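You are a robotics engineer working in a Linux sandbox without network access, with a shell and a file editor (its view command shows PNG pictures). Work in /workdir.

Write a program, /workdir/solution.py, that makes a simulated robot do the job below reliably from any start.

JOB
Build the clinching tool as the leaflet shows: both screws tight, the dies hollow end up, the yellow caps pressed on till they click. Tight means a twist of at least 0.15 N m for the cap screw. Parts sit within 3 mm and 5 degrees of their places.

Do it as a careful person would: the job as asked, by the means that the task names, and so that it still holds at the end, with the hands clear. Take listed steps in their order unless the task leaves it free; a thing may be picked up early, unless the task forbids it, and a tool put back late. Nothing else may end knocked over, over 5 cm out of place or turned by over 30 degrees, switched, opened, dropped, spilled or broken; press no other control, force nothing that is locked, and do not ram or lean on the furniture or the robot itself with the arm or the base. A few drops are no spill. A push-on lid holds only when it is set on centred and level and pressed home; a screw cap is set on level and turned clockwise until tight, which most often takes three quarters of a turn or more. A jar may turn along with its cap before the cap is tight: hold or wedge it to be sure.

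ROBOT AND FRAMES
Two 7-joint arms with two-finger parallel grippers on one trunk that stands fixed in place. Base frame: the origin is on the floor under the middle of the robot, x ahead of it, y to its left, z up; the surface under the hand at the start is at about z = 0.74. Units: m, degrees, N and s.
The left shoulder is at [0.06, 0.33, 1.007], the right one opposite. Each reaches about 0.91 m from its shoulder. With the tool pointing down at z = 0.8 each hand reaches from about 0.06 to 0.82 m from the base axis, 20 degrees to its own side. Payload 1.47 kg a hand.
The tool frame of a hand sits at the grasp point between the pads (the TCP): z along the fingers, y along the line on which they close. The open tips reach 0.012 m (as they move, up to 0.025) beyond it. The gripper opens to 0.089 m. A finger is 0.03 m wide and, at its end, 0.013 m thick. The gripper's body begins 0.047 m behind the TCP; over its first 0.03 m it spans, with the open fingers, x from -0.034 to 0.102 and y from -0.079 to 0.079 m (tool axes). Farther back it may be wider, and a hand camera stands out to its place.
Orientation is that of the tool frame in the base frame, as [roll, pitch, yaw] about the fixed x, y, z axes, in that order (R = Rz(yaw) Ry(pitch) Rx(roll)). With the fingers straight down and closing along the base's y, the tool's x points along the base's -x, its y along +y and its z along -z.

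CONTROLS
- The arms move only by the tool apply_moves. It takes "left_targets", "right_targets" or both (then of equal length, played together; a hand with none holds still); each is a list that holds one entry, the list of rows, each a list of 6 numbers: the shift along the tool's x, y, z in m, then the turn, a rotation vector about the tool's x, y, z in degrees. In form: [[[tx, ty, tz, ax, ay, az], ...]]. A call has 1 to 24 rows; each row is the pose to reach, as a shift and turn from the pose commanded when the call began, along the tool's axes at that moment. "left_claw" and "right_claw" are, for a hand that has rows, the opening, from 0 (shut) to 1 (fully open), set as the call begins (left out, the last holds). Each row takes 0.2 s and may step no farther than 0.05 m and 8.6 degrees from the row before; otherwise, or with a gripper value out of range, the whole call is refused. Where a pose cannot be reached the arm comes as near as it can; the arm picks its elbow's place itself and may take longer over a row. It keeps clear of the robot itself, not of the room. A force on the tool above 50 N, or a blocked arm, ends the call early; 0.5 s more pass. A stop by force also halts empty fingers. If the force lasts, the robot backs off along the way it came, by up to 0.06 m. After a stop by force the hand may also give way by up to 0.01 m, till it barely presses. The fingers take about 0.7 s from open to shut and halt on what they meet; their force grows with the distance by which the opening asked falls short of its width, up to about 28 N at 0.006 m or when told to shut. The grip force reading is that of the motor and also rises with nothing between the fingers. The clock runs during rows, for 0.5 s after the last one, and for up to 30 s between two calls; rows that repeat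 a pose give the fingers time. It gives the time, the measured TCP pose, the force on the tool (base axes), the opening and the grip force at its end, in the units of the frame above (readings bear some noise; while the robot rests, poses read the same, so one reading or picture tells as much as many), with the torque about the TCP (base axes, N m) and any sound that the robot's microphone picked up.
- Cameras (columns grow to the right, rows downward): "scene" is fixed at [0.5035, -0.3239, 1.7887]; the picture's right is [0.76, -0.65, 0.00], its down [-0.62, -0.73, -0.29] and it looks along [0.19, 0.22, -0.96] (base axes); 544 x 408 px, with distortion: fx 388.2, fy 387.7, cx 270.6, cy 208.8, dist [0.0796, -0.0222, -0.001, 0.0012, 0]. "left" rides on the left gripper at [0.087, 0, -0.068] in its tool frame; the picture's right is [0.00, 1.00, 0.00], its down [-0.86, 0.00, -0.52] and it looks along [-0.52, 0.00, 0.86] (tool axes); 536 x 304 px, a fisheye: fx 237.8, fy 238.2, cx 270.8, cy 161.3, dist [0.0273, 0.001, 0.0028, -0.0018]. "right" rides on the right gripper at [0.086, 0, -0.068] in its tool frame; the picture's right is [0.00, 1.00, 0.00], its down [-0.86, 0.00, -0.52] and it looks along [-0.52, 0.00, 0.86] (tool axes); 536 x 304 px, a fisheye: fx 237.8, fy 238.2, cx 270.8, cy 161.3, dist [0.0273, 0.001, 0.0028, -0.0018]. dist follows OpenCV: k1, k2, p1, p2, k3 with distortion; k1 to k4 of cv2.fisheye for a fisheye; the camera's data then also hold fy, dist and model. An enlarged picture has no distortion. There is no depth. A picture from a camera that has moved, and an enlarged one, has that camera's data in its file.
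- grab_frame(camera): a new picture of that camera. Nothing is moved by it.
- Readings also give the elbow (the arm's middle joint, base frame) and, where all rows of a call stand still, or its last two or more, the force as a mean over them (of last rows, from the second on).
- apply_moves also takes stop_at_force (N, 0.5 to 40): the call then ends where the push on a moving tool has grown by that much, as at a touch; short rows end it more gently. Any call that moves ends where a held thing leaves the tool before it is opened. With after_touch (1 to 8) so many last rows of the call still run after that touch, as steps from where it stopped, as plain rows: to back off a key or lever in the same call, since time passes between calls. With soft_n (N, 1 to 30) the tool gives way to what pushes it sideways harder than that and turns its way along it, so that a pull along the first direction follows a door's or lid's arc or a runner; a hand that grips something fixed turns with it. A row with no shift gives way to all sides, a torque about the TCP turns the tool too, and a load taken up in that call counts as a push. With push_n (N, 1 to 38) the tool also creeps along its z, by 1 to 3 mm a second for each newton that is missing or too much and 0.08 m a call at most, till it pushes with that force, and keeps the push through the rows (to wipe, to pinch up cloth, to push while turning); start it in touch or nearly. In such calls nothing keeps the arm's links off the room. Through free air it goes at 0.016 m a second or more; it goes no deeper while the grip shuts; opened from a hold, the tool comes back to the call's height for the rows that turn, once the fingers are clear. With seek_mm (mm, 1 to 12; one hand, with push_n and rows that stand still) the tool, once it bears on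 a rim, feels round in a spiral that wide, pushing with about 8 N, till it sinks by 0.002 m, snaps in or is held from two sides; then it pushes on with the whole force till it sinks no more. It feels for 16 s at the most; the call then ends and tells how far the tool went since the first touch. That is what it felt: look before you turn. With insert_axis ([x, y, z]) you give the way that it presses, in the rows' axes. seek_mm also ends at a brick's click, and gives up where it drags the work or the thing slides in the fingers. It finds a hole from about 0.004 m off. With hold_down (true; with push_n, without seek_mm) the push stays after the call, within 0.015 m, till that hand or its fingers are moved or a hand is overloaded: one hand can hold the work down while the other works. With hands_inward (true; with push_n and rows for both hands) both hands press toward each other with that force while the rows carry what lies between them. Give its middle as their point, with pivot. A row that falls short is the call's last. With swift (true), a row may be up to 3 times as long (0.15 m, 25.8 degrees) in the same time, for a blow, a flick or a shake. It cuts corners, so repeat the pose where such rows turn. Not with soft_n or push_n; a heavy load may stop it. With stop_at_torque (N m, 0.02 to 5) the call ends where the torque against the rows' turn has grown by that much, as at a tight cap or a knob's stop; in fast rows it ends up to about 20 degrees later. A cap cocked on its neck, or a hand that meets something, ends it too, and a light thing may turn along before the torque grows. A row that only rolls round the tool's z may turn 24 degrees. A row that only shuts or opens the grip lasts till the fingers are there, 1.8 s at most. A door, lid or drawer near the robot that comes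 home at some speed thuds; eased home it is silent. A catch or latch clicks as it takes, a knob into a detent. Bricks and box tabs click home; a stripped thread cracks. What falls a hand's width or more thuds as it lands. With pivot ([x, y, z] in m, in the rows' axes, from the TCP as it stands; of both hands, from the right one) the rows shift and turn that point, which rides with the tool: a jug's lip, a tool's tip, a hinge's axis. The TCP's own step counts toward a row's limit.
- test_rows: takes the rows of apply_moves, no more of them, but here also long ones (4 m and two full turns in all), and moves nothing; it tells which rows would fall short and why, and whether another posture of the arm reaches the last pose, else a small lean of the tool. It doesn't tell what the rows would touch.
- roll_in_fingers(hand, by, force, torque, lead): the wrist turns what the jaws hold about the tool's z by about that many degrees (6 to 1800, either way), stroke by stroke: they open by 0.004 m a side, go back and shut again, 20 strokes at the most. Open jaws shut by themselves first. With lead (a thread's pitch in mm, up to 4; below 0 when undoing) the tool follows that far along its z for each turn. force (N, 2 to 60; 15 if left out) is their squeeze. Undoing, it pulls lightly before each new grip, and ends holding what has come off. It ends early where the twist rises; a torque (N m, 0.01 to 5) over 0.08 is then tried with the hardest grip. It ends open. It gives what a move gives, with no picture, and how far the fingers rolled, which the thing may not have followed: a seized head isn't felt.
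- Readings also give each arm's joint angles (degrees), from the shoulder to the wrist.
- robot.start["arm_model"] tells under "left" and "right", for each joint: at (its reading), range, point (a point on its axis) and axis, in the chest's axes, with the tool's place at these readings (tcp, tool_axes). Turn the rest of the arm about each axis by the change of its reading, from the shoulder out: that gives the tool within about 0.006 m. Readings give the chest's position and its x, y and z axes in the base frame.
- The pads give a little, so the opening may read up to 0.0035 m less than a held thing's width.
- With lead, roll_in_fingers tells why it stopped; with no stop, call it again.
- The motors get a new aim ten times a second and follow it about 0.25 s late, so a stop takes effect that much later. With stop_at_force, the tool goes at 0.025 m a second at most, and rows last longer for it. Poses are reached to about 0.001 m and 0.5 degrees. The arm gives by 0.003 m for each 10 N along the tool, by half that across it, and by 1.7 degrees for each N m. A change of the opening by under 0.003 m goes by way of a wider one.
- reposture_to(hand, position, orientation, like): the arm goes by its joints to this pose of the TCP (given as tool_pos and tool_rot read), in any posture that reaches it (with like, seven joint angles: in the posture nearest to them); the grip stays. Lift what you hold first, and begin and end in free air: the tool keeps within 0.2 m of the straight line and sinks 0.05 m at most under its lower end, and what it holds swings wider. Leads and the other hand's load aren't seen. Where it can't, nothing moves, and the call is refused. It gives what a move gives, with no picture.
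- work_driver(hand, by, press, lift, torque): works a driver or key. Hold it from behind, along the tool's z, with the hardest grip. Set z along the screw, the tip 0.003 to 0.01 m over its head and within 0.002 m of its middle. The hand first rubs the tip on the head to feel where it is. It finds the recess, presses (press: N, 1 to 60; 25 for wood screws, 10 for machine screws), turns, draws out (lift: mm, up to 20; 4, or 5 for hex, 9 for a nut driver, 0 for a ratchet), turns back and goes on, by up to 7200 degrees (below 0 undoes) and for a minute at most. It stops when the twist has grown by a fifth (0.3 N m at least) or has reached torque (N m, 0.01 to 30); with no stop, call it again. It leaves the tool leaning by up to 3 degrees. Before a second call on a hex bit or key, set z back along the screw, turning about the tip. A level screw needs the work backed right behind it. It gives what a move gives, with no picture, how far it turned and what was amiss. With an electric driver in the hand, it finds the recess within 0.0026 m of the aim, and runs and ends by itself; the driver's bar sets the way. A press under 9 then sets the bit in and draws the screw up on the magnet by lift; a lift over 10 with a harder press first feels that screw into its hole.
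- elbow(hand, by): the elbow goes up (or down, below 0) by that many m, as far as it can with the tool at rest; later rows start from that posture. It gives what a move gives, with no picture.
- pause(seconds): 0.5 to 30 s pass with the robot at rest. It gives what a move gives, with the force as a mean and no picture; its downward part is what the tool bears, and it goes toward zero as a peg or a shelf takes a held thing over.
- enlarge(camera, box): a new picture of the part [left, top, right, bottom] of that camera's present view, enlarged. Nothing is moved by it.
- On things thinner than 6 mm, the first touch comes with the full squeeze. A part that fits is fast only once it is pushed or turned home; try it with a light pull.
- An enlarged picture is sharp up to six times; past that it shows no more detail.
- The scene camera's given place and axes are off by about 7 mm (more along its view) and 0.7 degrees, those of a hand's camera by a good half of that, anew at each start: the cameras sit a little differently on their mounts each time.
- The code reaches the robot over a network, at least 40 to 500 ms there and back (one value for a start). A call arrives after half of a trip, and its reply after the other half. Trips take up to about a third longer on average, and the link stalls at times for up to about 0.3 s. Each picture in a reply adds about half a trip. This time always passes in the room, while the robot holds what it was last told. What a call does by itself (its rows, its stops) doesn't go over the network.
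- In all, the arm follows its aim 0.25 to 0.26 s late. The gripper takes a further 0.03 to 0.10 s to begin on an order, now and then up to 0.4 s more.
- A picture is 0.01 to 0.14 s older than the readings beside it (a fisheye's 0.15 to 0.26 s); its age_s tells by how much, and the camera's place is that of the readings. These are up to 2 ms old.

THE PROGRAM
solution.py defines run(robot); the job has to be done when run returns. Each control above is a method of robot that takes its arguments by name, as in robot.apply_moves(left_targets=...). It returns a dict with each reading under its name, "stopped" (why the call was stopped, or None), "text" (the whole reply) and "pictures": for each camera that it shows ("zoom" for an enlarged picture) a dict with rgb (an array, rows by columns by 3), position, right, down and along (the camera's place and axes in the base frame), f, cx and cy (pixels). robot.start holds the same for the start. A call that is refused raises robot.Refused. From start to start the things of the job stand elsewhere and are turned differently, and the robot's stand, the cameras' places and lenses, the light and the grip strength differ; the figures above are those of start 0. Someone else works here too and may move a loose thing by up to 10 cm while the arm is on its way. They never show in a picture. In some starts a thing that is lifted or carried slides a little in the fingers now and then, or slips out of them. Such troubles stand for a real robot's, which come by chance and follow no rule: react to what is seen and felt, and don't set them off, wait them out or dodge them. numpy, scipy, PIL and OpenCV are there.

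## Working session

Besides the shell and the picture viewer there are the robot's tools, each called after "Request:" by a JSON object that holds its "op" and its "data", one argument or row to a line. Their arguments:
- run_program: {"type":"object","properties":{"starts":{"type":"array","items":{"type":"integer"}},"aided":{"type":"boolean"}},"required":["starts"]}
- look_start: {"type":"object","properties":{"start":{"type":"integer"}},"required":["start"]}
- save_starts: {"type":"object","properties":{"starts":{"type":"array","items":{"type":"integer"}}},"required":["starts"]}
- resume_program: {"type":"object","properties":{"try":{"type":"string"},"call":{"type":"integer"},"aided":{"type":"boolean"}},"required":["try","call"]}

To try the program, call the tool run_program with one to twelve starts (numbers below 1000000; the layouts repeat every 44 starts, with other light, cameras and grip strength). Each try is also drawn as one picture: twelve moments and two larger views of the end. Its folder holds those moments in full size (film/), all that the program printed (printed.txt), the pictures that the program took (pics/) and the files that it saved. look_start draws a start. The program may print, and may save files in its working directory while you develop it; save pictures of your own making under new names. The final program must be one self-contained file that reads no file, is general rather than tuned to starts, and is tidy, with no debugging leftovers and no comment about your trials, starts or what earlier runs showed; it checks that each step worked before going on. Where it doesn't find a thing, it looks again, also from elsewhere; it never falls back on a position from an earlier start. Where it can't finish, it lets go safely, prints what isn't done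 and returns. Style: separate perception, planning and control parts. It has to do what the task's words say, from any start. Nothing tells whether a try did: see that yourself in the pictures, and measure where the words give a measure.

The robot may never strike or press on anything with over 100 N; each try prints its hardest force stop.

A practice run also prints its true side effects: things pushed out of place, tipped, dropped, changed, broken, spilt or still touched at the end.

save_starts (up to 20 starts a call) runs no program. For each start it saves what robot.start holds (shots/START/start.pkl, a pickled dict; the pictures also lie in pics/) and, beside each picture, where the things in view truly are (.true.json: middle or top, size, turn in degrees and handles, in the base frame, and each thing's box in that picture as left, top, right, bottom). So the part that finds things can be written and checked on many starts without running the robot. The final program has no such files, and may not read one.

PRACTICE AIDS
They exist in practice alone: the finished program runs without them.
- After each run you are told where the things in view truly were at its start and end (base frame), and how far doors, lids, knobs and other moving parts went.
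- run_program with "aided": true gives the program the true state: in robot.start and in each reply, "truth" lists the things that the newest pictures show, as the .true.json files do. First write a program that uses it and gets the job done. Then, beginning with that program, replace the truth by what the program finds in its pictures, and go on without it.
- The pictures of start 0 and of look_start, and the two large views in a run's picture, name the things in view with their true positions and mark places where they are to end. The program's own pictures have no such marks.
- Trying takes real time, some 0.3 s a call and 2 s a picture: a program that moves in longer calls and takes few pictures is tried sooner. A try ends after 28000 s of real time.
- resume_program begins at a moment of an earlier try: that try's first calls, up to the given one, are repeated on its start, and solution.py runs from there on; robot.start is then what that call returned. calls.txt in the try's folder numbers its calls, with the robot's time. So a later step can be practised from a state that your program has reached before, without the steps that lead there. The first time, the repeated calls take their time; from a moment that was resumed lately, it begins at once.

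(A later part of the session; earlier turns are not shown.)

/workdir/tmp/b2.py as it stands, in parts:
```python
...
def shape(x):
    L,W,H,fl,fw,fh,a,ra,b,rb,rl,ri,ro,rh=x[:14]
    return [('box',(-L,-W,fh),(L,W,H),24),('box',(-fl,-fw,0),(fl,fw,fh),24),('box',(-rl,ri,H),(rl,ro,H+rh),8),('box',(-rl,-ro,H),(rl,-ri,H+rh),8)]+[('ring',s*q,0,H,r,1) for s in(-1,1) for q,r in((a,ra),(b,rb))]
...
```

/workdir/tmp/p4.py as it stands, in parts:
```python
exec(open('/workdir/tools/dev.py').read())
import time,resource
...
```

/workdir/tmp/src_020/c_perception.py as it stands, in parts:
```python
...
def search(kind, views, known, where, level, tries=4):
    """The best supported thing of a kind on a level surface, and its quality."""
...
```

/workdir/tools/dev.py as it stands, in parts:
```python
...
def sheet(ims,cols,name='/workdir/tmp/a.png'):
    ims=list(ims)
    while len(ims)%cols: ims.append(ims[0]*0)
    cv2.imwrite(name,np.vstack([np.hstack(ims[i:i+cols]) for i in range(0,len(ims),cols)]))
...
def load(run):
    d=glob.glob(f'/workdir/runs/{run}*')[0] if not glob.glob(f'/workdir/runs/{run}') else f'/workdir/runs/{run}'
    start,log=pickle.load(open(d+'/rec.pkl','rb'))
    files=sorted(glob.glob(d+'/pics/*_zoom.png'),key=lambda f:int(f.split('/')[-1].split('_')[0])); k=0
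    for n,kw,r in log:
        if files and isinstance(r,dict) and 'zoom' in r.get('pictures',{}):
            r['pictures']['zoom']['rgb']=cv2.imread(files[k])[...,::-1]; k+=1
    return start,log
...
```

Request:
{"op": "run_program", "data": {
  "starts": [20,21,22,23,24,25,26,27]
}}

```text
start 20: the program ran to its end; ended at 1162 s after 632 calls; force stops 0; side effects: none; picture: runs/028_start20/film.png
truly, at the start (base frame, m): die block middle [0.297, 0.385, 0.749], turned -97.0 degrees; clinch die middle [0.265, 0.233, 0.755], turned 31.0 degrees; guide pillar middle [0.38, 0.522, 0.792], turned -170.0 degrees; die spring middle [0.338, -0.071, 0.762], turned 76.0 degrees; clinch die middle [0.623, 0.493, 0.755], turned 76.0 degrees; guide pillar middle [0.429, 0.351, 0.792], turned 122.0 degrees; die spring middle [0.265, -0.162, 0.762], turned -127.0 degrees; punch plate middle [0.577, 0.038, 0.77], turned 51.0 degrees; cap screw middle [0.654, 0.403, 0.756], turned -157.0 degrees; stop cap middle [0.314, 0.206, 0.75], turned 144.0 degrees; cap screw middle [0.406, 0.464, 0.756], turned -166.0 degrees; stop cap middle [0.693, -0.091, 0.75], turned -34.0 degrees; t-handle hex key middle [0.39, -0.232, 0.811], turned -90.0 degrees; leaflet middle [0.796, 0.17, 0.873], turned -91.0 degrees
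truly, at the end (base frame, m): die block middle [0.42, 0.149, 0.774], turned 90.0 degrees; clinch die middle [0.421, 0.136, 0.78], turned 32.0 degrees; guide pillar middle [0.42, 0.234, 0.797], turned 160.0 degrees; die spring middle [0.421, 0.067, 0.792], turned 101.0 degrees; clinch die middle [0.421, 0.164, 0.78], turned -21.0 degrees; guide pillar middle [0.42, 0.066, 0.797], turned 101.0 degrees; die spring middle [0.421, 0.234, 0.792], turned -72.0 degrees; punch plate middle [0.42, 0.15, 0.83], turned 90.0 degrees; cap screw middle [0.42, 0.19, 0.775], turned 145.0 degrees; stop cap middle [0.42, 0.066, 0.844], turned 35.0 degrees; cap screw middle [0.42, 0.11, 0.775], turned 134.0 degrees; stop cap middle [0.42, 0.234, 0.844], turned -49.0 degrees; t-handle hex key middle [0.391, -0.23, 0.811], turned -90.0 degrees
Trying to fit spring 1 of 2: the spring is not where it was.
The clinching tool is built.

start 21: the program ran to its end; ended at 1249 s after 691 calls; force stops 0; side effects: none; picture: runs/028_start21/film.png
truly, at the start (base frame, m): die block middle [0.287, 0.158, 0.749], turned 72.0 degrees; clinch die middle [0.391, 0.33, 0.755], turned 123.0 degrees; guide pillar middle [0.542, -0.016, 0.792], turned -56.0 degrees; die spring middle [0.259, -0.202, 0.762], turned -95.0 degrees; clinch die middle [0.377, 0.152, 0.755], turned 88.0 degrees; guide pillar middle [0.593, 0.061, 0.792], turned -109.0 degrees; die spring middle [0.294, -0.065, 0.762], turned -142.0 degrees; punch plate middle [0.494, -0.211, 0.779], turned -99.0 degrees; cap screw middle [0.368, 0.268, 0.756], turned -173.0 degrees; stop cap middle [0.604, -0.129, 0.75], turned -136.0 degrees; cap screw middle [0.428, 0.183, 0.756], turned -178.0 degrees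; stop cap middle [0.334, -0.221, 0.75], turned -35.0 degrees; t-handle hex key middle [0.39, -0.432, 0.811], turned -90.0 degrees; leaflet middle [0.797, -0.111, 0.873], turned -95.0 degrees
truly, at the end (base frame, m): die block middle [0.42, -0.05, 0.774], turned 90.0 degrees; clinch die middle [0.42, -0.036, 0.78], turned -19.0 degrees; guide pillar middle [0.42, -0.134, 0.797], turned -80.0 degrees; die spring middle [0.42, 0.034, 0.792], turned -104.0 degrees; clinch die middle [0.42, -0.064, 0.78], turned 92.0 degrees; guide pillar middle [0.42, 0.034, 0.797], turned -104.0 degrees; die spring middle [0.42, -0.134, 0.792], turned -137.0 degrees; punch plate middle [0.42, -0.051, 0.83], turned -90.0 degrees; cap screw middle [0.42, -0.01, 0.775], turned 153.0 degrees; stop cap middle [0.42, 0.034, 0.844], turned -94.0 degrees; cap screw middle [0.42, -0.09, 0.775], turned 128.0 degrees; stop cap middle [0.42, -0.134, 0.844], turned -9.0 degrees; t-handle hex key middle [0.39, -0.431, 0.811], turned -90.0 degrees
Trying to fit die 2 of 2: the die has slipped out of the fingers.
Trying to fit die 2 of 2: the die has slipped out of the fingers.
Trying to fit die 2 of 2: the die has slipped out of the fingers.
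The clinching tool is built.

start 22: the program ran to its end; ended at 1462 s after 763 calls; force stops 0; side effects: none; picture: runs/028_start22/film.png
truly, at the start (base frame, m): die block middle [0.267, 0.084, 0.749], turned 67.0 degrees; clinch die middle [0.25, 0.343, 0.755], turned 55.0 degrees; guide pillar middle [0.654, 0.214, 0.792], turned 178.0 degrees; die spring middle [0.277, -0.01, 0.762], turned 19.0 degrees; clinch die middle [0.733, 0.223, 0.755], turned -169.0 degrees; guide pillar middle [0.409, 0.155, 0.792], turned 168.0 degrees; die spring middle [0.394, -0.209, 0.762], turned 145.0 degrees; punch plate middle [0.566, -0.324, 0.77], turned -37.0 degrees; cap screw middle [0.605, 0.174, 0.756], turned 161.0 degrees; stop cap middle [0.594, 0.13, 0.75], turned -27.0 degrees; cap screw middle [0.496, 0.046, 0.746], turned 88.0 degrees; stop cap middle [0.606, -0.205, 0.75], turned 143.0 degrees; t-handle hex key middle [0.39, -0.382, 0.811], turned -90.0 degrees; leaflet middle [0.811, -0.069, 0.873], turned -94.0 degrees
truly, at the end (base frame, m): die block middle [0.42, 0.0, 0.774], turned 90.0 degrees; clinch die middle [0.42, 0.014, 0.78], turned 67.0 degrees; guide pillar middle [0.42, 0.084, 0.797], turned 148.0 degrees; die spring middle [0.42, 0.084, 0.792], turned 27.0 degrees; guide pillar middle [0.42, -0.084, 0.797], turned 141.0 degrees; die spring middle [0.421, -0.084, 0.792], turned 143.0 degrees; punch plate middle [0.42, 0.001, 0.83], turned -90.0 degrees; cap screw middle [0.42, 0.04, 0.775], turned 77.0 degrees; stop cap middle [0.42, 0.084, 0.844], turned 102.0 degrees; cap screw middle [0.42, -0.04, 0.775], turned -15.0 degrees; stop cap middle [0.42, -0.084, 0.844], turned 154.0 degrees; t-handle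 hex key middle [0.39, -0.38, 0.811], turned -90.0 degrees
Trying to fit cap screw 1 of 2: the cap screw has slipped out of the fingers.
Trying to fit yellow cap 2 of 2: the yellow cap has slipped out of the fingers.
The clinching tool is built.

start 23: the program ran to its end; ended at 1195 s after 640 calls; force stops 0; side effects: none; picture: runs/028_start23/film.png
truly, at the start (base frame, m): die block middle [0.273, 0.149, 0.749], turned -115.0 degrees; clinch die middle [0.238, 0.271, 0.755], turned -66.0 degrees; guide pillar middle [0.565, 0.415, 0.792], turned 25.0 degrees; die spring middle [0.537, 0.013, 0.762], turned -62.0 degrees; clinch die middle [0.381, 0.194, 0.755], turned -63.0 degrees; guide pillar middle [0.445, 0.547, 0.792], turned -2.0 degrees; die spring middle [0.424, -0.297, 0.762], turned -17.0 degrees; punch plate middle [0.297, -0.059, 0.766], turned 66.0 degrees; cap screw middle [0.528, 0.069, 0.756], turned 157.0 degrees; stop cap middle [0.57, 0.081, 0.75], turned -82.0 degrees; cap screw middle [0.605, -0.015, 0.756], turned 7.0 degrees; stop cap middle [0.266, -0.289, 0.75], turned 180.0 degrees; t-handle hex key middle [0.39, -0.382, 0.811], turned -90.0 degrees; leaflet middle [0.781, -0.004, 0.873], turned -79.0 degrees
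truly, at the end (base frame, m): die block middle [0.42, 0.0, 0.774], turned -90.0 degrees; clinch die middle [0.421, 0.014, 0.78], turned -35.0 degrees; guide pillar middle [0.42, -0.084, 0.797], turned -28.0 degrees; die spring middle [0.421, -0.085, 0.792], turned -88.0 degrees; clinch die middle [0.42, -0.014, 0.78], turned -121.0 degrees; guide pillar middle [0.42, 0.084, 0.797], turned -57.0 degrees; die spring middle [0.42, 0.084, 0.792], turned 10.0 degrees; punch plate middle [0.42, 0.0, 0.83], turned 90.0 degrees; cap screw middle [0.42, -0.04, 0.775], turned 107.0 degrees; stop cap middle [0.42, -0.084, 0.844], turned -98.0 degrees; cap screw middle [0.42, 0.04, 0.775], turned -9.0 degrees; stop cap middle [0.42, 0.084, 0.844], turned -139.0 degrees; t-handle hex key middle [0.391, -0.381, 0.811], turned -90.0 degrees
The clinching tool is built.

start 24: the program ran to its end; ended at 978 s after 541 calls; force stops 0; side effects: none; picture: runs/028_start24/film.png
truly, at the start (base frame, m): die block middle [0.308, -0.006, 0.749], turned -89.0 degrees; clinch die middle [0.49, 0.412, 0.755], turned 46.0 degrees; guide pillar middle [0.373, 0.329, 0.792], turned -101.0 degrees; die spring middle [0.328, -0.28, 0.762], turned 146.0 degrees; clinch die middle [0.473, 0.321, 0.755], turned -148.0 degrees; guide pillar middle [0.534, 0.34, 0.792], turned 95.0 degrees; die spring middle [0.432, -0.179, 0.762], turned 112.0 degrees; punch plate middle [0.581, -0.252, 0.77], turned -22.0 degrees; cap screw middle [0.599, -0.067, 0.756], turned -48.0 degrees; stop cap middle [0.58, -0.017, 0.75], turned 149.0 degrees; cap screw middle [0.311, 0.153, 0.756], turned 71.0 degrees; stop cap middle [0.595, 0.096, 0.75], turned -71.0 degrees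; t-handle hex key middle [0.44, -0.332, 0.811], turned -90.0 degrees
truly, at the end (base frame, m): die block middle [0.47, 0.05, 0.774], turned -90.0 degrees; clinch die middle [0.47, 0.064, 0.78], turned -31.0 degrees; guide pillar middle [0.47, -0.034, 0.797], turned -125.0 degrees; die spring middle [0.47, 0.134, 0.792], turned -173.0 degrees; clinch die middle [0.47, 0.036, 0.78], turned 106.0 degrees; guide pillar middle [0.47, 0.134, 0.797], turned 64.0 degrees; die spring middle [0.47, -0.035, 0.792], turned 143.0 degrees; punch plate middle [0.471, 0.05, 0.83], turned -90.0 degrees; cap screw middle [0.47, 0.01, 0.775], turned -68.0 degrees; stop cap middle [0.47, -0.034, 0.844], turned 146.0 degrees; cap screw middle [0.47, 0.09, 0.775], turned 67.0 degrees; stop cap middle [0.47, 0.134, 0.844], turned -91.0 degrees; t-handle hex key middle [0.44, -0.331, 0.811], turned -90.0 degrees
The clinching tool is built.

start 25: the program ran to its end; ended at 1369 s after 658 calls; force stops 0; side effects: none; picture: runs/028_start25/film.png
truly, at the start (base frame, m): die block middle [0.405, 0.226, 0.749], turned -26.0 degrees; clinch die middle [0.414, 0.296, 0.755], turned -1.0 degrees; guide pillar middle [0.592, 0.08, 0.792], turned -51.0 degrees; die spring middle [0.353, 0.035, 0.762], turned -172.0 degrees; clinch die middle [0.517, 0.397, 0.755], turned -64.0 degrees; guide pillar middle [0.524, 0.229, 0.792], turned 142.0 degrees; die spring middle [0.456, -0.235, 0.762], turned -52.0 degrees; punch plate middle [0.605, -0.202, 0.777], turned -105.0 degrees; cap screw middle [0.649, 0.121, 0.756], turned 139.0 degrees; stop cap middle [0.496, -0.166, 0.75], turned 178.0 degrees; cap screw middle [0.613, 0.144, 0.756], turned -85.0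 degrees; stop cap middle [0.573, -0.04, 0.75], turned -140.0 degrees; t-handle hex key middle [0.44, -0.382, 0.811], turned -90.0 degrees; leaflet middle [0.813, 0.134, 0.873], turned -91.0 degrees
truly, at the end (base frame, m): die block middle [0.47, 0.0, 0.774], turned -90.0 degrees; clinch die middle [0.47, -0.015, 0.78], turned -91.0 degrees; guide pillar middle [0.47, -0.084, 0.797], turned -79.0 degrees; die spring middle [0.47, 0.084, 0.792], turned -166.0 degrees; clinch die middle [0.47, 0.013, 0.78], turned -165.0 degrees; guide pillar middle [0.47, 0.084, 0.797], turned 116.0 degrees; die spring middle [0.47, -0.084, 0.792], turned -20.0 degrees; punch plate middle [0.471, 0.0, 0.83], turned -90.0 degrees; cap screw middle [0.47, 0.04, 0.775], turned 36.0 degrees; stop cap middle [0.47, -0.084, 0.844], turned -167.0 degrees; cap screw middle [0.47, -0.04, 0.775], turned 173.0 degrees; stop cap middle [0.47, 0.084, 0.844], turned -81.0 degrees; t-handle hex key middle [0.44, -0.381, 0.811], turned -90.0 degrees
The clinching tool is built.

start 26: the program ran to its end; ended at 1115 s after 627 calls; force stops 0; side effects: none; picture: runs/028_start26/film.png
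truly, at the start (base frame, m): die block middle [0.412, 0.237, 0.749], turned 149.0 degrees; clinch die middle [0.459, 0.311, 0.755], turned 33.0 degrees; guide pillar middle [0.489, 0.131, 0.795], turned 28.0 degrees; die spring middle [0.326, -0.003, 0.762], turned -154.0 degrees; clinch die middle [0.568, 0.115, 0.755], turned -46.0 degrees; guide pillar middle [0.652, 0.128, 0.792], turned -59.0 degrees; die spring middle [0.652, -0.218, 0.762], turned 158.0 degrees; punch plate middle [0.605, -0.072, 0.77], turned -90.0 degrees; cap screw middle [0.579, 0.078, 0.756], turned -166.0 degrees; stop cap middle [0.396, 0.004, 0.75], turned -103.0 degrees; cap screw middle [0.371, 0.067, 0.756], turned 99.0 degrees; stop cap middle [0.663, -0.28, 0.75], turned -63.0 degrees; t-handle hex key middle [0.44, -0.382, 0.811], turned -90.0 degrees; leaflet middle [0.808, -0.09, 0.873], turned -89.0 degrees
truly, at the end (base frame, m): die block middle [0.47, 0.0, 0.774], turned 90.0 degrees; clinch die middle [0.469, 0.014, 0.78], turned -53.0 degrees; guide pillar middle [0.47, -0.084, 0.797], turned -1.0 degrees; die spring middle [0.47, -0.084, 0.792], turned -174.0 degrees; clinch die middle [0.469, -0.014, 0.78], turned -24.0 degrees; guide pillar middle [0.47, 0.084, 0.797], turned -54.0 degrees; die spring middle [0.47, 0.085, 0.792], turned -93.0 degrees; punch plate middle [0.47, 0.0, 0.83], turned -90.0 degrees; cap screw middle [0.47, 0.04, 0.775], turned 132.0 degrees; stop cap middle [0.47, -0.084, 0.844], turned 12.0 degrees; cap screw middle [0.47, -0.04, 0.775], turned 70.0 degrees; stop cap middle [0.47, 0.084, 0.844], turned -59.0 degrees; t-handle hex key middle [0.44, -0.38, 0.811], turned -90.0 degrees
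The clinching tool is built.

start 27: the program ran to its end; ended at 1301 s after 664 calls; force stops 0; side effects: none; picture: runs/028_start27/film.png
truly, at the start (base frame, m): die block middle [0.296, 0.234, 0.749], turned 13.0 degrees; clinch die middle [0.276, 0.402, 0.755], turned 113.0 degrees; guide pillar middle [0.266, 0.477, 0.792], turned 4.0 degrees; die spring middle [0.644, -0.193, 0.762], turned 133.0 degrees; clinch die middle [0.353, 0.375, 0.755], turned -38.0 degrees; guide pillar middle [0.407, 0.599, 0.792], turned -88.0 degrees; die spring middle [0.282, -0.081, 0.762], turned -47.0 degrees; punch plate middle [0.498, 0.065, 0.777], turned 33.0 degrees; cap screw middle [0.724, 0.427, 0.756], turned 82.0 degrees; stop cap middle [0.366, -0.077, 0.75], turned -91.0 degrees; cap screw middle [0.488, 0.382, 0.756], turned -54.0 degrees; stop cap middle [0.236, 0.086, 0.75], turned 59.0 degrees; t-handle hex key middle [0.39, -0.232, 0.811], turned -90.0 degrees; leaflet middle [0.76, 0.148, 0.873], turned -102.0 degrees
truly, at the end (base frame, m): die block middle [0.42, 0.15, 0.774], turned 90.0 degrees; clinch die middle [0.42, 0.164, 0.78], turned 90.0 degrees; guide pillar middle [0.42, 0.066, 0.797], turned -49.0 degrees; die spring middle [0.42, 0.235, 0.792], turned 168.0 degrees; clinch die middle [0.42, 0.136, 0.78], turned -134.0 degrees; guide pillar middle [0.42, 0.234, 0.797], turned -114.0 degrees; die spring middle [0.42, 0.067, 0.792], turned -46.0 degrees; punch plate middle [0.42, 0.15, 0.83], turned -90.0 degrees; stop cap middle [0.42, 0.066, 0.844], turned -56.0 degrees; cap screw middle [0.42, 0.11, 0.775], turned -120.0 degrees; stop cap middle [0.42, 0.234, 0.844], turned 121.0 degrees; t-handle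 hex key middle [0.389, -0.228, 0.811], turned -90.0 degrees
The clinching tool is built.
```

```bash
cd /workdir; cat runs/028_start22/trace.txt | cut -c1-170; ls runs/028_start22 runs/028_start22/film
```

```text
   8    14 discover leaflet [ 0.8128 -0.0691  0.8728] T0 q0.92 
   8    14 discover base [ 4.246e-01 -2.000e-04  7.555e-01] T0 q0.82 
  91   135 track leaflet True q0.92 d(-4.0 0.7 -0.0)mm (-0.0 -0.0 -0.1)deg 
  91   135 discover rack [0.5201 0.3102 0.749 ] T0 q0.84 [4.0s]
  91   135 discover hex key [ 0.3899 -0.3812  0.8093] T2 q0.85 [3.2s]
  91   135 discover yellow cap [0.5942 0.1303 0.7497] T0 q0.89 [3.3s]
  91   135 discover cap screw [0.4964 0.0462 0.7457] T83 q0.51 [42.4s]
  91   135 take_stock 18 things [124.8s]
 101   183 discover hex key [ 0.3919 -0.3818  0.8099] T2 q0.69 
 114   204 discover yellow cap [0.594  0.13   0.7497] T0 q0.86 
 130   231 discover cap screw [0.4953 0.0457 0.7465] T91 q0.53 [7.8s]
 144   261 track key holder True q0.77 d(-0.3 -0.3 -0.0)mm (-0.0 -0.0 -0.2)deg 
 144   261 plan_move die block R c1.2 seat w40 b12 lean0/0 spin4/47 
 151   272 track die block True q0.89 d(0.6 0.2 -0.0)mm (0.0 0.0 0.0)deg 
 159   286 fit_in_hand q0.93 d(-0.0 0.3 -0.2)mm (-0.1 0.1 -0.0)deg 
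 164   294 lower short 0.3 calls 3 F[-0.3  0.  -5.6]  
 168   299 find_on_seat die block q0.91 d(0.1 -0.0 -0.4)mm (-0.2 0.0 0.1)deg 
 168   299 plan_move cap screw R c17.4 stage[ 0.59 -0.1 ] T83 w13 b6 lean1/7 spin-40/66 
 173   308 track cap screw True q0.69 d(-0.0 0.1 0.0)mm (-0.0 0.0 -0.6)deg 
 182   324 fit_in_hand q0.73 d(0.0 -0.1 0.1)mm (-0.0 0.9 0.1)deg 
 189   334 track cap screw True q0.64 d(-0.7 0.8 -0.0)mm (0.0 0.0 -0.8)deg 
 189   334 plan_move cap screw L c11.3 seat w13 b3 lean53/30 spin-79/-39 [3.1s]
 198   355 track cap screw True q0.69 d(0.5 -0.3 -0.0)mm (-0.0 -0.0 1.1)deg 
 204   366 TROUBLE the cap screw has slipped out of the fingers 
 204   366 recover done 
 219   392 find_on_seat cap screw none 
 219   392 discover cap screw [ 0.6088 -0.0765  0.7457] T83 q0.64 [23.1s]
 231   434 find_on_seat cap screw none 
 231   434 discover cap screw [ 0.6089 -0.0763  0.7457] T83 q0.70 
 231   434 plan_move cap screw L c11.3 seat w13 b3 lean53/30 spin-82/-39 [3.4s]
 236   446 track cap screw True q0.67 d(0.1 0.0 -0.1)mm (0.0 -0.0 -0.3)deg 
 242   458 fit_in_hand q0.56 d(1.6 -0.0 1.3)mm (0.0 1.5 0.0)deg 
 247   467 lower short -2.5 calls 3 F[ 0.23 -0.14  0.19]  
 251   472 find_on_seat cap screw q0.81 d(-0.1 -0.0 -1.0)mm (-0.0 -0.0 0.0)deg 
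 251   472 plan_move cap screw L c2.7 seat w13 b6 lean10/10 spin65/10 
 257   482 track cap screw True q0.78 d(0.1 -0.4 0.0)mm (-0.0 0.0 0.0)deg 
 264   495 fit_in_hand q0.80 d(0.7 -0.3 0.2)mm (0.2 1.3 0.1)deg 
 269   504 lower short -1.0 calls 3 F[0.23 0.37 3.32]  
 273   509 find_on_seat cap screw q0.86 d(-0.0 -0.0 -0.3)mm (0.0 -0.0 0.0)deg 
 315   588 find_on_seat cap screw q0.78 d(-0.0 0.1 -5.2)mm (-0.0 0.0 0.0)deg 
 315   588 run_down calls 42 
 352   655 find_on_seat cap screw q0.84 d(0.0 -0.1 -4.4)mm (0.0 0.0 -0.0)deg 
 352   655 run_down calls 37 
 352   655 plan_key hex key R c-1.7 seat w18 b30 lean2/2 spin-80/-80 [4.7s]
 360   678 track hex key True q0.80 d(-0.4 0.1 -0.0)mm (-0.2 0.0 -0.2)deg 
 370   701 fit_in_hand q0.66 d(-0.3 0.9 0.1)mm (-0.3 -0.2 0.0)deg 
 382   724 stroke True calls 16 peak 0.39 
 385   730 fit_in_hand q0.67 d(-0.6 -0.3 -0.0)mm (0.1 -0.3 -0.1)deg 
 392   747 stroke True calls 10 peak 0.34 
 395   756 fit_in_hand q0.71 d(-0.1 -0.6 3.9)mm (0.2 -0.1 0.2)deg 
 397   758 fit_in_hand q0.70 d(0.0 -0.1 0.0)mm (0.1 0.0 -0.0)deg 
 402   770 lower short -1.1 calls 3 F[-0.93 -0.56  2.54]  
 406   775 track hex key True q0.81 d(-0.0 0.9 0.0)mm (0.1 -0.0 0.1)deg 
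 406   775 plan_move die L c2.7 seat w16 b6 lean0/0 spin14/-17 
 414   790 track die True q0.84 d(-0.2 -0.2 -0.0)mm (-0.0 0.0 0.0)deg 
 422   806 fit_in_hand q0.78 d(-1.0 -0.2 -0.4)mm (0.2 -2.0 -0.1)deg 
 426   814 lower short 0.5 calls 3 F[-2.76  3.13  8.63]  
 430   819 find_on_seat die q0.89 d(-0.1 -0.1 -0.4)mm (0.0 -0.1 0.0)deg 
 430   819 plan_move die R c3.1 seat w16 b6 lean10/10 spin5/50 
 439   840 track die True q0.74 d(0.2 -0.1 -0.0)mm (-0.0 -0.0 -0.0)deg 
 447   856 fit_in_hand q0.94 d(0.2 0.1 0.0)mm (0.2 0.3 -0.1)deg 
 452   864 lower short -0.1 calls 3 F[-1.42 -1.18  4.43]  
 456   869 find_on_seat die q0.92 d(0.1 -0.0 0.4)mm (0.0 0.1 0.0)deg 
 456   869 plan_move pillar R c0.4 seat w16 b36 lean0/0 spin4/-4 [3.6s]
 461   878 track pillar True q0.75 d(0.2 -0.2 0.0)mm (-0.0 0.0 -0.0)deg 
 468   892 fit_in_hand q0.66 d(-0.3 0.1 -0.5)mm (0.1 -0.3 0.0)deg 
 473   902 lower short 0.7 calls 3 F[-1.37 -2.2   6.86]  
 477   907 find_on_seat pillar q0.81 d(0.0 0.0 0.5)mm (0.2 -0.1 0.0)deg 
 477   907 plan_move pillar L c0.4 seat w16 b36 lean0/0 spin11/4 
 486   924 track pillar True q0.83 d(0.1 -0.1 0.0)mm (0.0 -0.0 -0.0)deg 
 492   938 fit_in_hand q0.69 d(0.8 -0.0 -1.3)mm (-0.1 0.9 0.0)deg 
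 497   947 lower short 1.2 calls 3 F[ 0.4 -0.4  0.3]  
 501   952 find_on_seat pillar q0.81 d(-0.1 -0.2 0.3)mm (-0.0 -0.1 0.0)deg 
 501   952 plan_move spring L c0.6 seat w31 b20 lean0/0 spin-0/-11 [4.0s]
 506   962 track spring True q0.75 d(0.1 -0.2 0.0)mm (-0.0 0.0 -0.0)deg 
 514   976 fit_in_hand q0.69 d(-0.8 -0.1 0.1)mm (0.1 -1.7 0.0)deg 
 519   989 lower short 0.1 calls 4 F[ 0.  -0.6 -0.8]  
 523   994 find_on_seat spring q0.78 d(0.4 0.2 -2.1)mm (0.0 0.1 0.0)deg 
 536  1011 find_on_seat spring q0.88 d(0.8 -0.0 -0.5)mm (0.1 0.0 0.0)deg 
 536  1011 plan_move spring R c0.6 seat w31 b20 lean0/0 spin-4/11 [3.1s]
 545  1031 track spring True q0.77 d(0.2 0.0 0.0)mm (0.0 0.0 0.0)deg 
 552  1044 fit_in_hand q0.68 d(-2.0 0.4 0.1)mm (-0.1 -3.9 -0.0)deg 
 554  1046 fit_in_hand q0.76 d(0.2 -0.2 0.2)mm (0.2 0.3 0.0)deg 
 561  1061 lower short -0.3 calls 4 F[-0.31  0.24  2.57]  
 565  1066 find_on_seat spring q0.76 d(0.1 -0.0 -2.7)mm (-0.1 0.1 -0.0)deg 
 580  1088 find_on_seat spring q0.85 d(-0.1 0.2 -1.2)mm (-0.0 0.0 0.0)deg 
 580  1088 plan_move punch plate R c2.2 seat w22 b25 lean22/20 spin47/-52 [3.2s]
 586  1100 track punch plate True q0.93 d(0.2 -0.3 0.1)mm (-0.6 0.4 0.0)deg 
 593  1116 fit_in_hand q0.88 d(-0.1 0.2 0.3)mm (-0.2 -0.2 0.2)deg 
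 601  1129 lower short -0.4 calls 3 F[ 1.12 -2.15  1.5 ]  
 605  1134 find_on_seat punch plate q0.81 d(-0.2 0.6 0.6)mm (0.1 -0.1 0.1)deg 
 605  1134 plan_move yellow cap R c0.9 seat w26 b13 lean0/0 spin6/-4 
 610  1142 track yellow cap True q0.93 d(0.2 -0.6 -0.0)mm (0.0 0.0 0.0)deg 
 618  1156 fit_in_hand q0.94 d(-0.1 0.3 0.0)mm (0.1 -0.7 -0.0)deg 
 626  1168 lower short -0.2 calls 3 F[-2.92 -2.51  3.74] snap 
 630  1173 find_on_seat yellow cap q0.87 d(0.2 -0.3 -0.3)mm (-0.1 0.3 -0.0)deg 
 630  1173 plan_move yellow cap L c0.9 seat w26 b13 lean0/0 spin7/4 
 639  1190 track yellow cap True q0.92 d(-0.2 0.2 0.0)mm (-0.0 0.0 -0.0)deg 
 645  1202 TROUBLE the yellow cap has slipped out of the fingers 
 645  1202 recover done 
 660  1230 find_on_seat yellow cap none 
 660  1230 discover yellow cap [0.5873 0.0944 0.7498] T180 q0.87 [3.6s]
 672  1252 find_on_seat yellow cap none 
 672  1252 discover yellow cap [0.587  0.0942 0.7498] T180 q0.88 [4.1s]
 672  1252 plan_move yellow cap R c18.9 stage[ 0.6  -0.01] T110 w26 b11 lean50/20 spin80/-69 [27.7s]
 681  1300 track yellow cap True q0.96 d(0.3 0.2 -0.0)mm (-0.0 0.0 0.0)deg 
 689  1316 fit_in_hand q0.75 d(0.2 0.3 0.4)mm (0.0 -0.6 -0.1)deg 
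 699  1329 track yellow cap False q0.06 d(0.0 0.0 0.0)mm (0.0 0.0 0.0)deg 
 713  1349 find_on_seat yellow cap none 
 713  1349 discover yellow cap [ 0.5973 -0.009   0.7527] T88 q0.82 
 723  1369 plan_move yellow cap L c7.5 seat w26 b8 lean38/50 spin-25/34 [21.2s]
 732  1408 track yellow cap True q0.89 d(-0.1 0.2 0.1)mm (-0.2 -0.2 0.2)deg 
 740  1423 fit_in_hand q0.93 d(0.2 -0.1 -0.0)mm (0.1 0.6 -0.2)deg 
 744  1430 lower short 0.3 calls 3 F[-1.51  1.03  6.29] snap 
 748  1435 find_on_seat yellow cap q0.90 d(0.0 0.2 0.2)mm (-0.0 0.3 0.0)deg 
 759  1453 find_on_seat punch plate q0.88 d(-0.1 0.1 0.4)mm (0.1 0.1 0.1)deg 
 759  1453 find_on_seat yellow cap q0.89 d(0.1 0.5 -0.0)mm (0.0 0.1 0.0)deg 
 759  1453 find_on_seat yellow cap q0.89 d(0.1 0.2 0.2)mm (-0.0 0.2 -0.0)deg 
runs/028_start22:
calls.txt
film
film.png
pics
printed.txt
rec.pkl
solution.py
trace.txt

runs/028_start22/film:
00_0s.png
01_38s.png
02_85s.png
03_126s.png
04_212s.png
05_343s.png
06_490s.png
07_753s.png
08_884s.png
09_1036s.png
10_1282s.png
11_1462s.png
```

View /workdir/runs/028_start22/film.png

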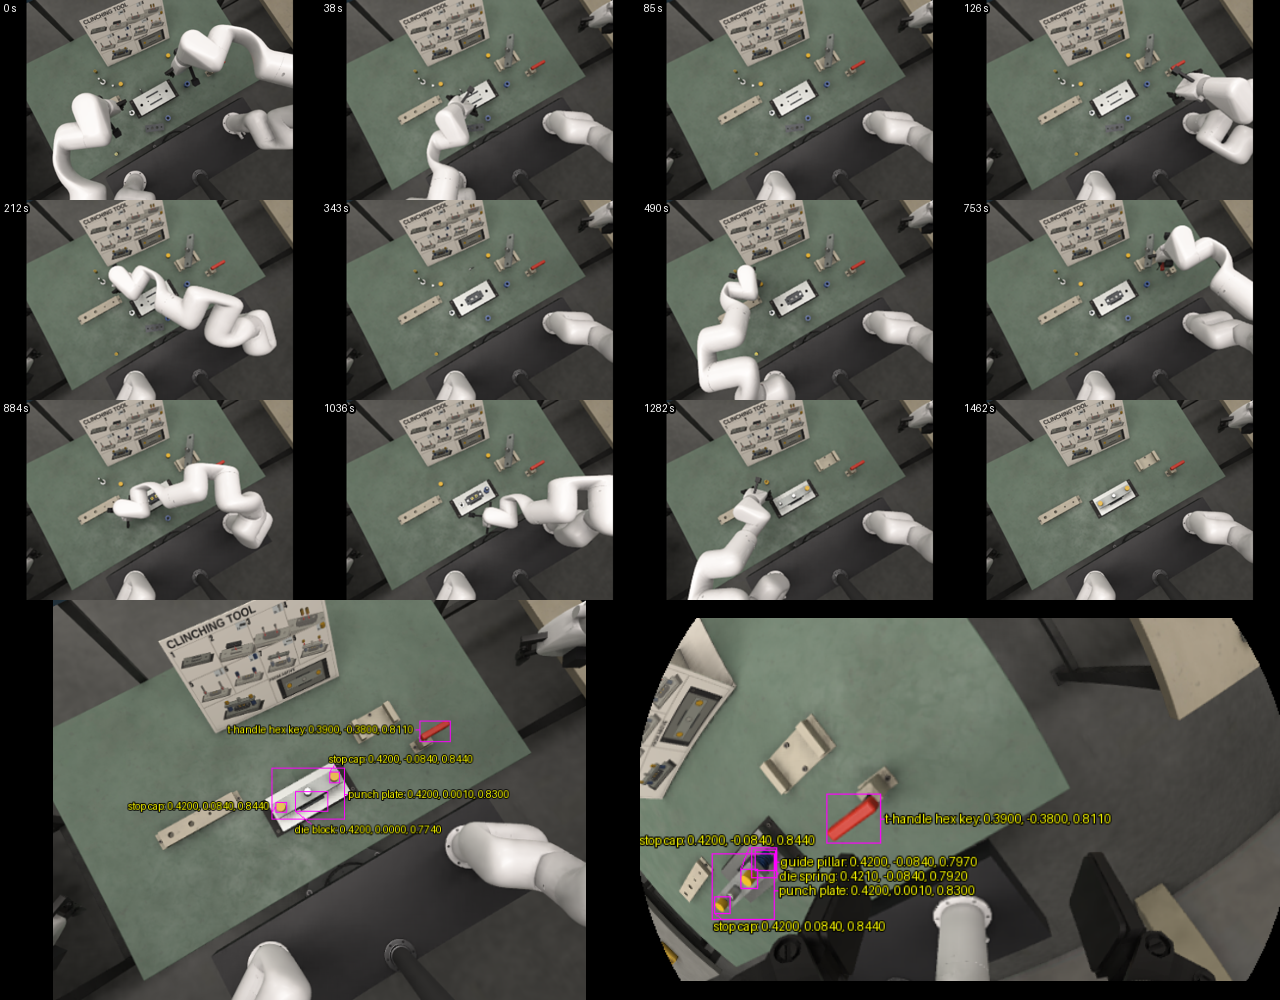

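```bash
cd /workdir && cat tools/dev.py
```

```text
import sys,glob,pickle,json,time,types
import numpy as np, cv2
sys.path.insert(0,'/workdir/tools')
def source(): return ''.join(open(f).read() for f in sorted(glob.glob('/workdir/src/*.py')))
import os
if open('/workdir/tmp/sol.py').read()!=source(): open('/workdir/tmp/sol.py.%d'%os.getpid(),'w').write(source()); os.replace('/workdir/tmp/sol.py.%d'%os.getpid(),'/workdir/tmp/sol.py')
sys.path.insert(0,'/workdir/tmp')
import sol as S
from scipy.spatial.transform import Rotation as Rot
np.set_printoptions(precision=4,suppress=True,linewidth=170)
def tool(r,h): return S.frame(r[h+'_tool_pos'],Rot.from_euler('xyz',r[h+'_tool_rot'],degrees=True).as_matrix())
def oldviews(run,cams=None):
    cams=cams or {h:S.Camera() for h in ('left','right')}; out=[]
    for e in pickle.load(open(f'/workdir/runs/{run}/log.pkl','rb')):
        if e[0]=='pic' and e[1]!='scene':
            _,h,tag,pic,r=e; v=S.View(pic,cams[h],tool(r,h),r[h+'_finger_gap']); v.tag=tag; v.h=h; out.append(v)
    return out
PAL=np.array([[0,90,0],[160,160,160],[150,200,255],[0,255,255],[255,60,0],[0,0,255]],np.uint8)
def pic(v,things=(),sc=1,others=None):
    im=cv2.resize(np.clip(255*(v.image[...,::-1]/64/255)**0.8,0,255).astype(np.uint8),None,fx=sc,fy=sc,interpolation=cv2.INTER_CUBIC if sc>1 else cv2.INTER_AREA)
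    for t in things:
        for u in v.outline(t,[o for o in (things if others is None else others) if o is not t])[1]:
            a,b=np.round((u+0.5)*sc-0.5).astype(int)
            if sc>=2: cv2.circle(im,(a,b),1,(255,0,255),-1)
            else: im[min(b,im.shape[0]-1),min(a,im.shape[1]-1)]=(255,0,255)
    return im
def crop(v,t,things=(),size=260,pad=1.4):
    c=v.project(t.centre); r=int(max(12,pad*t.kind.shape.radius*v.focal/np.linalg.norm(t.centre-S.origin(v.pose)))); sc=size/(2*r)
    M=np.array([[sc,0,size/2-c[0]*sc],[0,sc,size/2-c[1]*sc]])
    im=cv2.warpAffine(np.clip(255*(v.image[...,::-1]/64/255)**0.8,0,255).astype(np.uint8),M,(size,size),flags=cv2.INTER_CUBIC)
    for u in v.outline(t,[o for o in things if o is not t])[1]: cv2.circle(im,tuple(np.round(M@[*u,1]).astype(int)),1,(255,0,255),-1)
    return im
def sheet(ims,cols,name='/workdir/tmp/a.png'):
    ims=list(ims)
    while len(ims)%cols: ims.append(ims[0]*0)
    cv2.imwrite(name,np.vstack([np.hstack(ims[i:i+cols]) for i in range(0,len(ims),cols)]))
def truth(s):
    th={}
    for c in ['scene','left','right']:
        for t in json.load(open(f'/workdir/shots/{s}/pics/000_{c}.true.json'))['things']: th[(t['name'],tuple(t['centre']))]=t
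    return list(th.values())
class Refused(Exception): pass
def load(run):
    d=glob.glob(f'/workdir/runs/{run}*')[0] if not glob.glob(f'/workdir/runs/{run}') else f'/workdir/runs/{run}'
    start,log=pickle.load(open(d+'/rec.pkl','rb'))
    files=sorted(glob.glob(d+'/pics/*_zoom.png'),key=lambda f:int(f.split('/')[-1].split('_')[0])); k=0
    for n,kw,r in log:
        if files and isinstance(r,dict) and 'zoom' in r.get('pictures',{}):
            r['pictures']['zoom']['rgb']=cv2.imread(files[k])[...,::-1]; k+=1
    return start,log
def views(run):
    """all views of a run, with fresh cameras"""
    start,log=load(run); cams={h:S.Camera() for h in('left','right')}; last=start; out=[]
    for i,(n,kw,r) in enumerate(log):
        if n=='enlarge':
            h=kw['camera']; v=S.View(r['pictures']['zoom'],cams[h],tool(last,h),last[h+'_finger_gap']); v.h=h; v.call=i+1; v.clock=last['clock']; v.truth=r.get('truth'); out.append(v)
        elif isinstance(r,dict) and 'left_tool_pos' in r: last=r
    return out
def stock(run):
    """overview + calibration as the program does"""
    V=views(run); b=S.Bench(S.table_outline(V[:2])); b.discover(S.LEAFLET,V[:2]); base=b.discover(S.BASE,V[:2])
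    S.calibrate(base,[v for v in V[2:22] if v.contains(v.project(base.centre))],[],[(24,16,10,6,3,2),(10,6,3,2),(3,2,2)]); return V,b,base
class Replay:
    def __init__(s,run,upto=None):
        s.start,s.log=load(run); s.i=0; s.Refused=Refused; s.upto=upto or len(s.log)
    def __getattr__(s,name):
        def call(**kw):
            if s.i>=s.upto: raise KeyboardInterrupt('end')
            n,k,r=s.log[s.i]; s.i+=1
            if n!=name: raise KeyboardInterrupt(f'diverged at {s.i}: {n} vs {name}')
            if isinstance(r,str): raise Refused(r)
            return r
        return call
NAMES={'die block':'die block','clinch die':'die','guide pillar':'pillar','die spring':'spring','punch plate':'punch plate','cap screw':'cap screw','stop cap':'yellow cap','t-handle hex key':'hex key'}
def compare(things,tr,qs=None):
    out=[]
    for t in things:
        if not t.kind.holds: continue
        c=[x for x in tr if NAMES.get(x['name'])==t.kind.name]
        x=min(c,key=lambda x:np.linalg.norm(t.centre-x['centre'])); e=(t.centre-x['centre'])*1000
        out.append('%s %s%.1f%s T%.0f/%d'%(t.kind.name.split()[-1][:5],'' if qs is None else 'q%.2f '%qs[id(t)],np.linalg.norm(e),'!!' if np.linalg.norm(e)>4 else '',S.tilt(t.pose),x['tilt']))
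    return ' | '.join(out)
import os
def cached(run):
    f=f'/workdir/tmp/cal_{run}.pkl'
    if not os.path.exists(f):
        V,b,base=stock(run)
        pickle.dump(({h:next(v.camera.mount for v in V if v.h==h) for h in('left','right')},[(t.kind.name,t.pose) for t in b.things],b.outline),open(f,'wb'))
    m,th,o=pickle.load(open(f,'rb')); V=views(run)
    for v in V: v.camera.mount=m[v.h]
    b=S.Bench(o); K={k.name:k for k in (*S.KINDS,S.BASE,S.LEAFLET)}
    b.things=[S.Thing(K[n],p) for n,p in th]
    return V,b,b.all(S.BASE)[0]
def calls(run,a,b,L=None):
    start,log=L or load(run)
    for i in range(a,b+1):
        n,kw,r=log[i-1]
        if isinstance(r,str): print(i,n,'REFUSED',r[:150]); continue
        if 'left_tool_pos' not in r: print(i,n,{k:str(v)[:80] for k,v in r.items() if 'short' in k}); continue
        h='left' if 'left_targets' in kw or kw.get('hand')=='left' else 'right'; T=tool(r,h)
        o=' '.join('%s=%s'%(k.replace('stop_at_','').replace(h+'_',''),np.round(v,2)) for k,v in kw.items() if 'targets' not in k and k not in('hand','position','orientation','like','pivot'))
        print(i,'%.0f'%r['clock'],h[0],n[:3],len(kw.get(h+'_targets',[[]])[0]),'%.4f %.4f %.4f'%tuple(T[:3,3]),'F%.1f %.1f %.1f'%tuple(r[h+'_wrist_force']),'Tz%.2f'%r[h+'_ft_torque'][2],'g%.1f/%.0f'%(r[h+'_finger_gap']*1000,r[h+'_grasp_force']),o,(r['stopped'] or '').split('): ')[-1][:40],r.get('heard',''))
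def truething(v,kind,near=None):
    c=[t for t in v.truth if NAMES.get(t['name'])==kind.name]
    near=S.mapped(v.tool,[0,0,0.04]) if near is None else near
    x=min(c,key=lambda t:np.linalg.norm(np.subtract(t['centre'],near)))
    P=S.turn('z',x['yaw']); return S.Thing(kind,S.shifted(P,np.array(x['centre'])-S.mapped(P,kind.shape.centre)))
def thumb(v,things=(),size=400):
    im=pic(v,things,1); h,w=im.shape[:2]; s=size/max(h,w)
    im=cv2.resize(im,None,fx=s,fy=s,interpolation=cv2.INTER_AREA); o=np.zeros((size,size,3),np.uint8); o[:im.shape[0],:im.shape[1]]=im[:size,:size]
    cv2.putText(o,str(v.call),(4,16),0,0.55,(0,255,255),1); return o
def at(V,c): return min(V,key=lambda v:abs(v.call-c))
```

```bash
cd /workdir && cat > tools/verify.py <<'E'
"""verify.py RUNPREFIX : for each try, close-ups of the block before the plate goes on, and of the end; torques and clicks."""
exec(open('/workdir/tools/dev.py').read())
import re
rows=[]
for d in sorted(sum([glob.glob('/workdir/runs/%s*'%a) for a in sys.argv[1:]],[])):
    run=d.split('/')[-1]
    start,log=pickle.load(open(d+'/rec.pkl','rb'))
    files=sorted(glob.glob(d+'/pics/*_zoom.png'),key=lambda f:int(f.split('/')[-1].split('_')[0]))
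    enl=[i+1 for i,(n,k,r) in enumerate(log) if n=='enlarge']
    tr=open(d+'/trace.txt').read().splitlines()
    dies=[int(l.split()[0]) for l in tr if re.search(r'find_on_seat die q',l)]
    def im(call,tag):
        k=max(i for i,c in enumerate(enl) if c<=call); a=cv2.imread(files[k]); h,w=a.shape[:2]; s=240/min(h,w)
        a=cv2.resize(a,None,fx=s,fy=s,interpolation=cv2.INTER_AREA); h,w=a.shape[:2]
        a=a[(h-240)//2:(h-240)//2+240,(w-240)//2:(w-240)//2+240].copy()
        a=np.uint8(255*(a/255.)**0.75); cv2.putText(a,tag,(3,14),0,0.5,(0,255,255),1); return a
    rows.append([im(dies[-1],run[4:]),im(enl[-2],'end')])
    print(run,'peaks',[l.split('peak')[1].split()[0] for l in tr if 'stroke True' in l],'snaps',sum('snap' in str(r.get('heard','')) for n,k,r in log if isinstance(r,dict)),'heard',sorted({str(r.get('heard')) for n,k,r in log if isinstance(r,dict) and r.get('heard')}),'maxF %.0f'%max(np.linalg.norm(r[h+'_wrist_force']) for n,k,r in log if isinstance(r,dict) and 'left_wrist_force' in r for h in('left','right')))
sheet(sum(rows,[]),4 if len(rows)<=8 else 6)
E
python3 tools/verify.py 028
```

```text
028_start20 peaks ['0.34', '0.34'] snaps 2 heard ['snap'] maxF 10
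028_start21 peaks ['0.39', '0.41'] snaps 2 heard ['snap'] maxF 7
028_start22 peaks ['0.39', '0.34'] snaps 2 heard ['snap'] maxF 9
028_start23 peaks ['0.36', '0.35'] snaps 2 heard ['snap'] maxF 8
028_start24 peaks ['0.38', '0.37'] snaps 2 heard ['snap'] maxF 6
028_start25 peaks ['0.35', '0.37'] snaps 2 heard ['snap'] maxF 9
028_start26 peaks ['0.38', '0.34'] snaps 2 heard ['snap'] maxF 8
028_start27 peaks ['0.38', '0.37'] snaps 2 heard ['snap'] maxF 9
```

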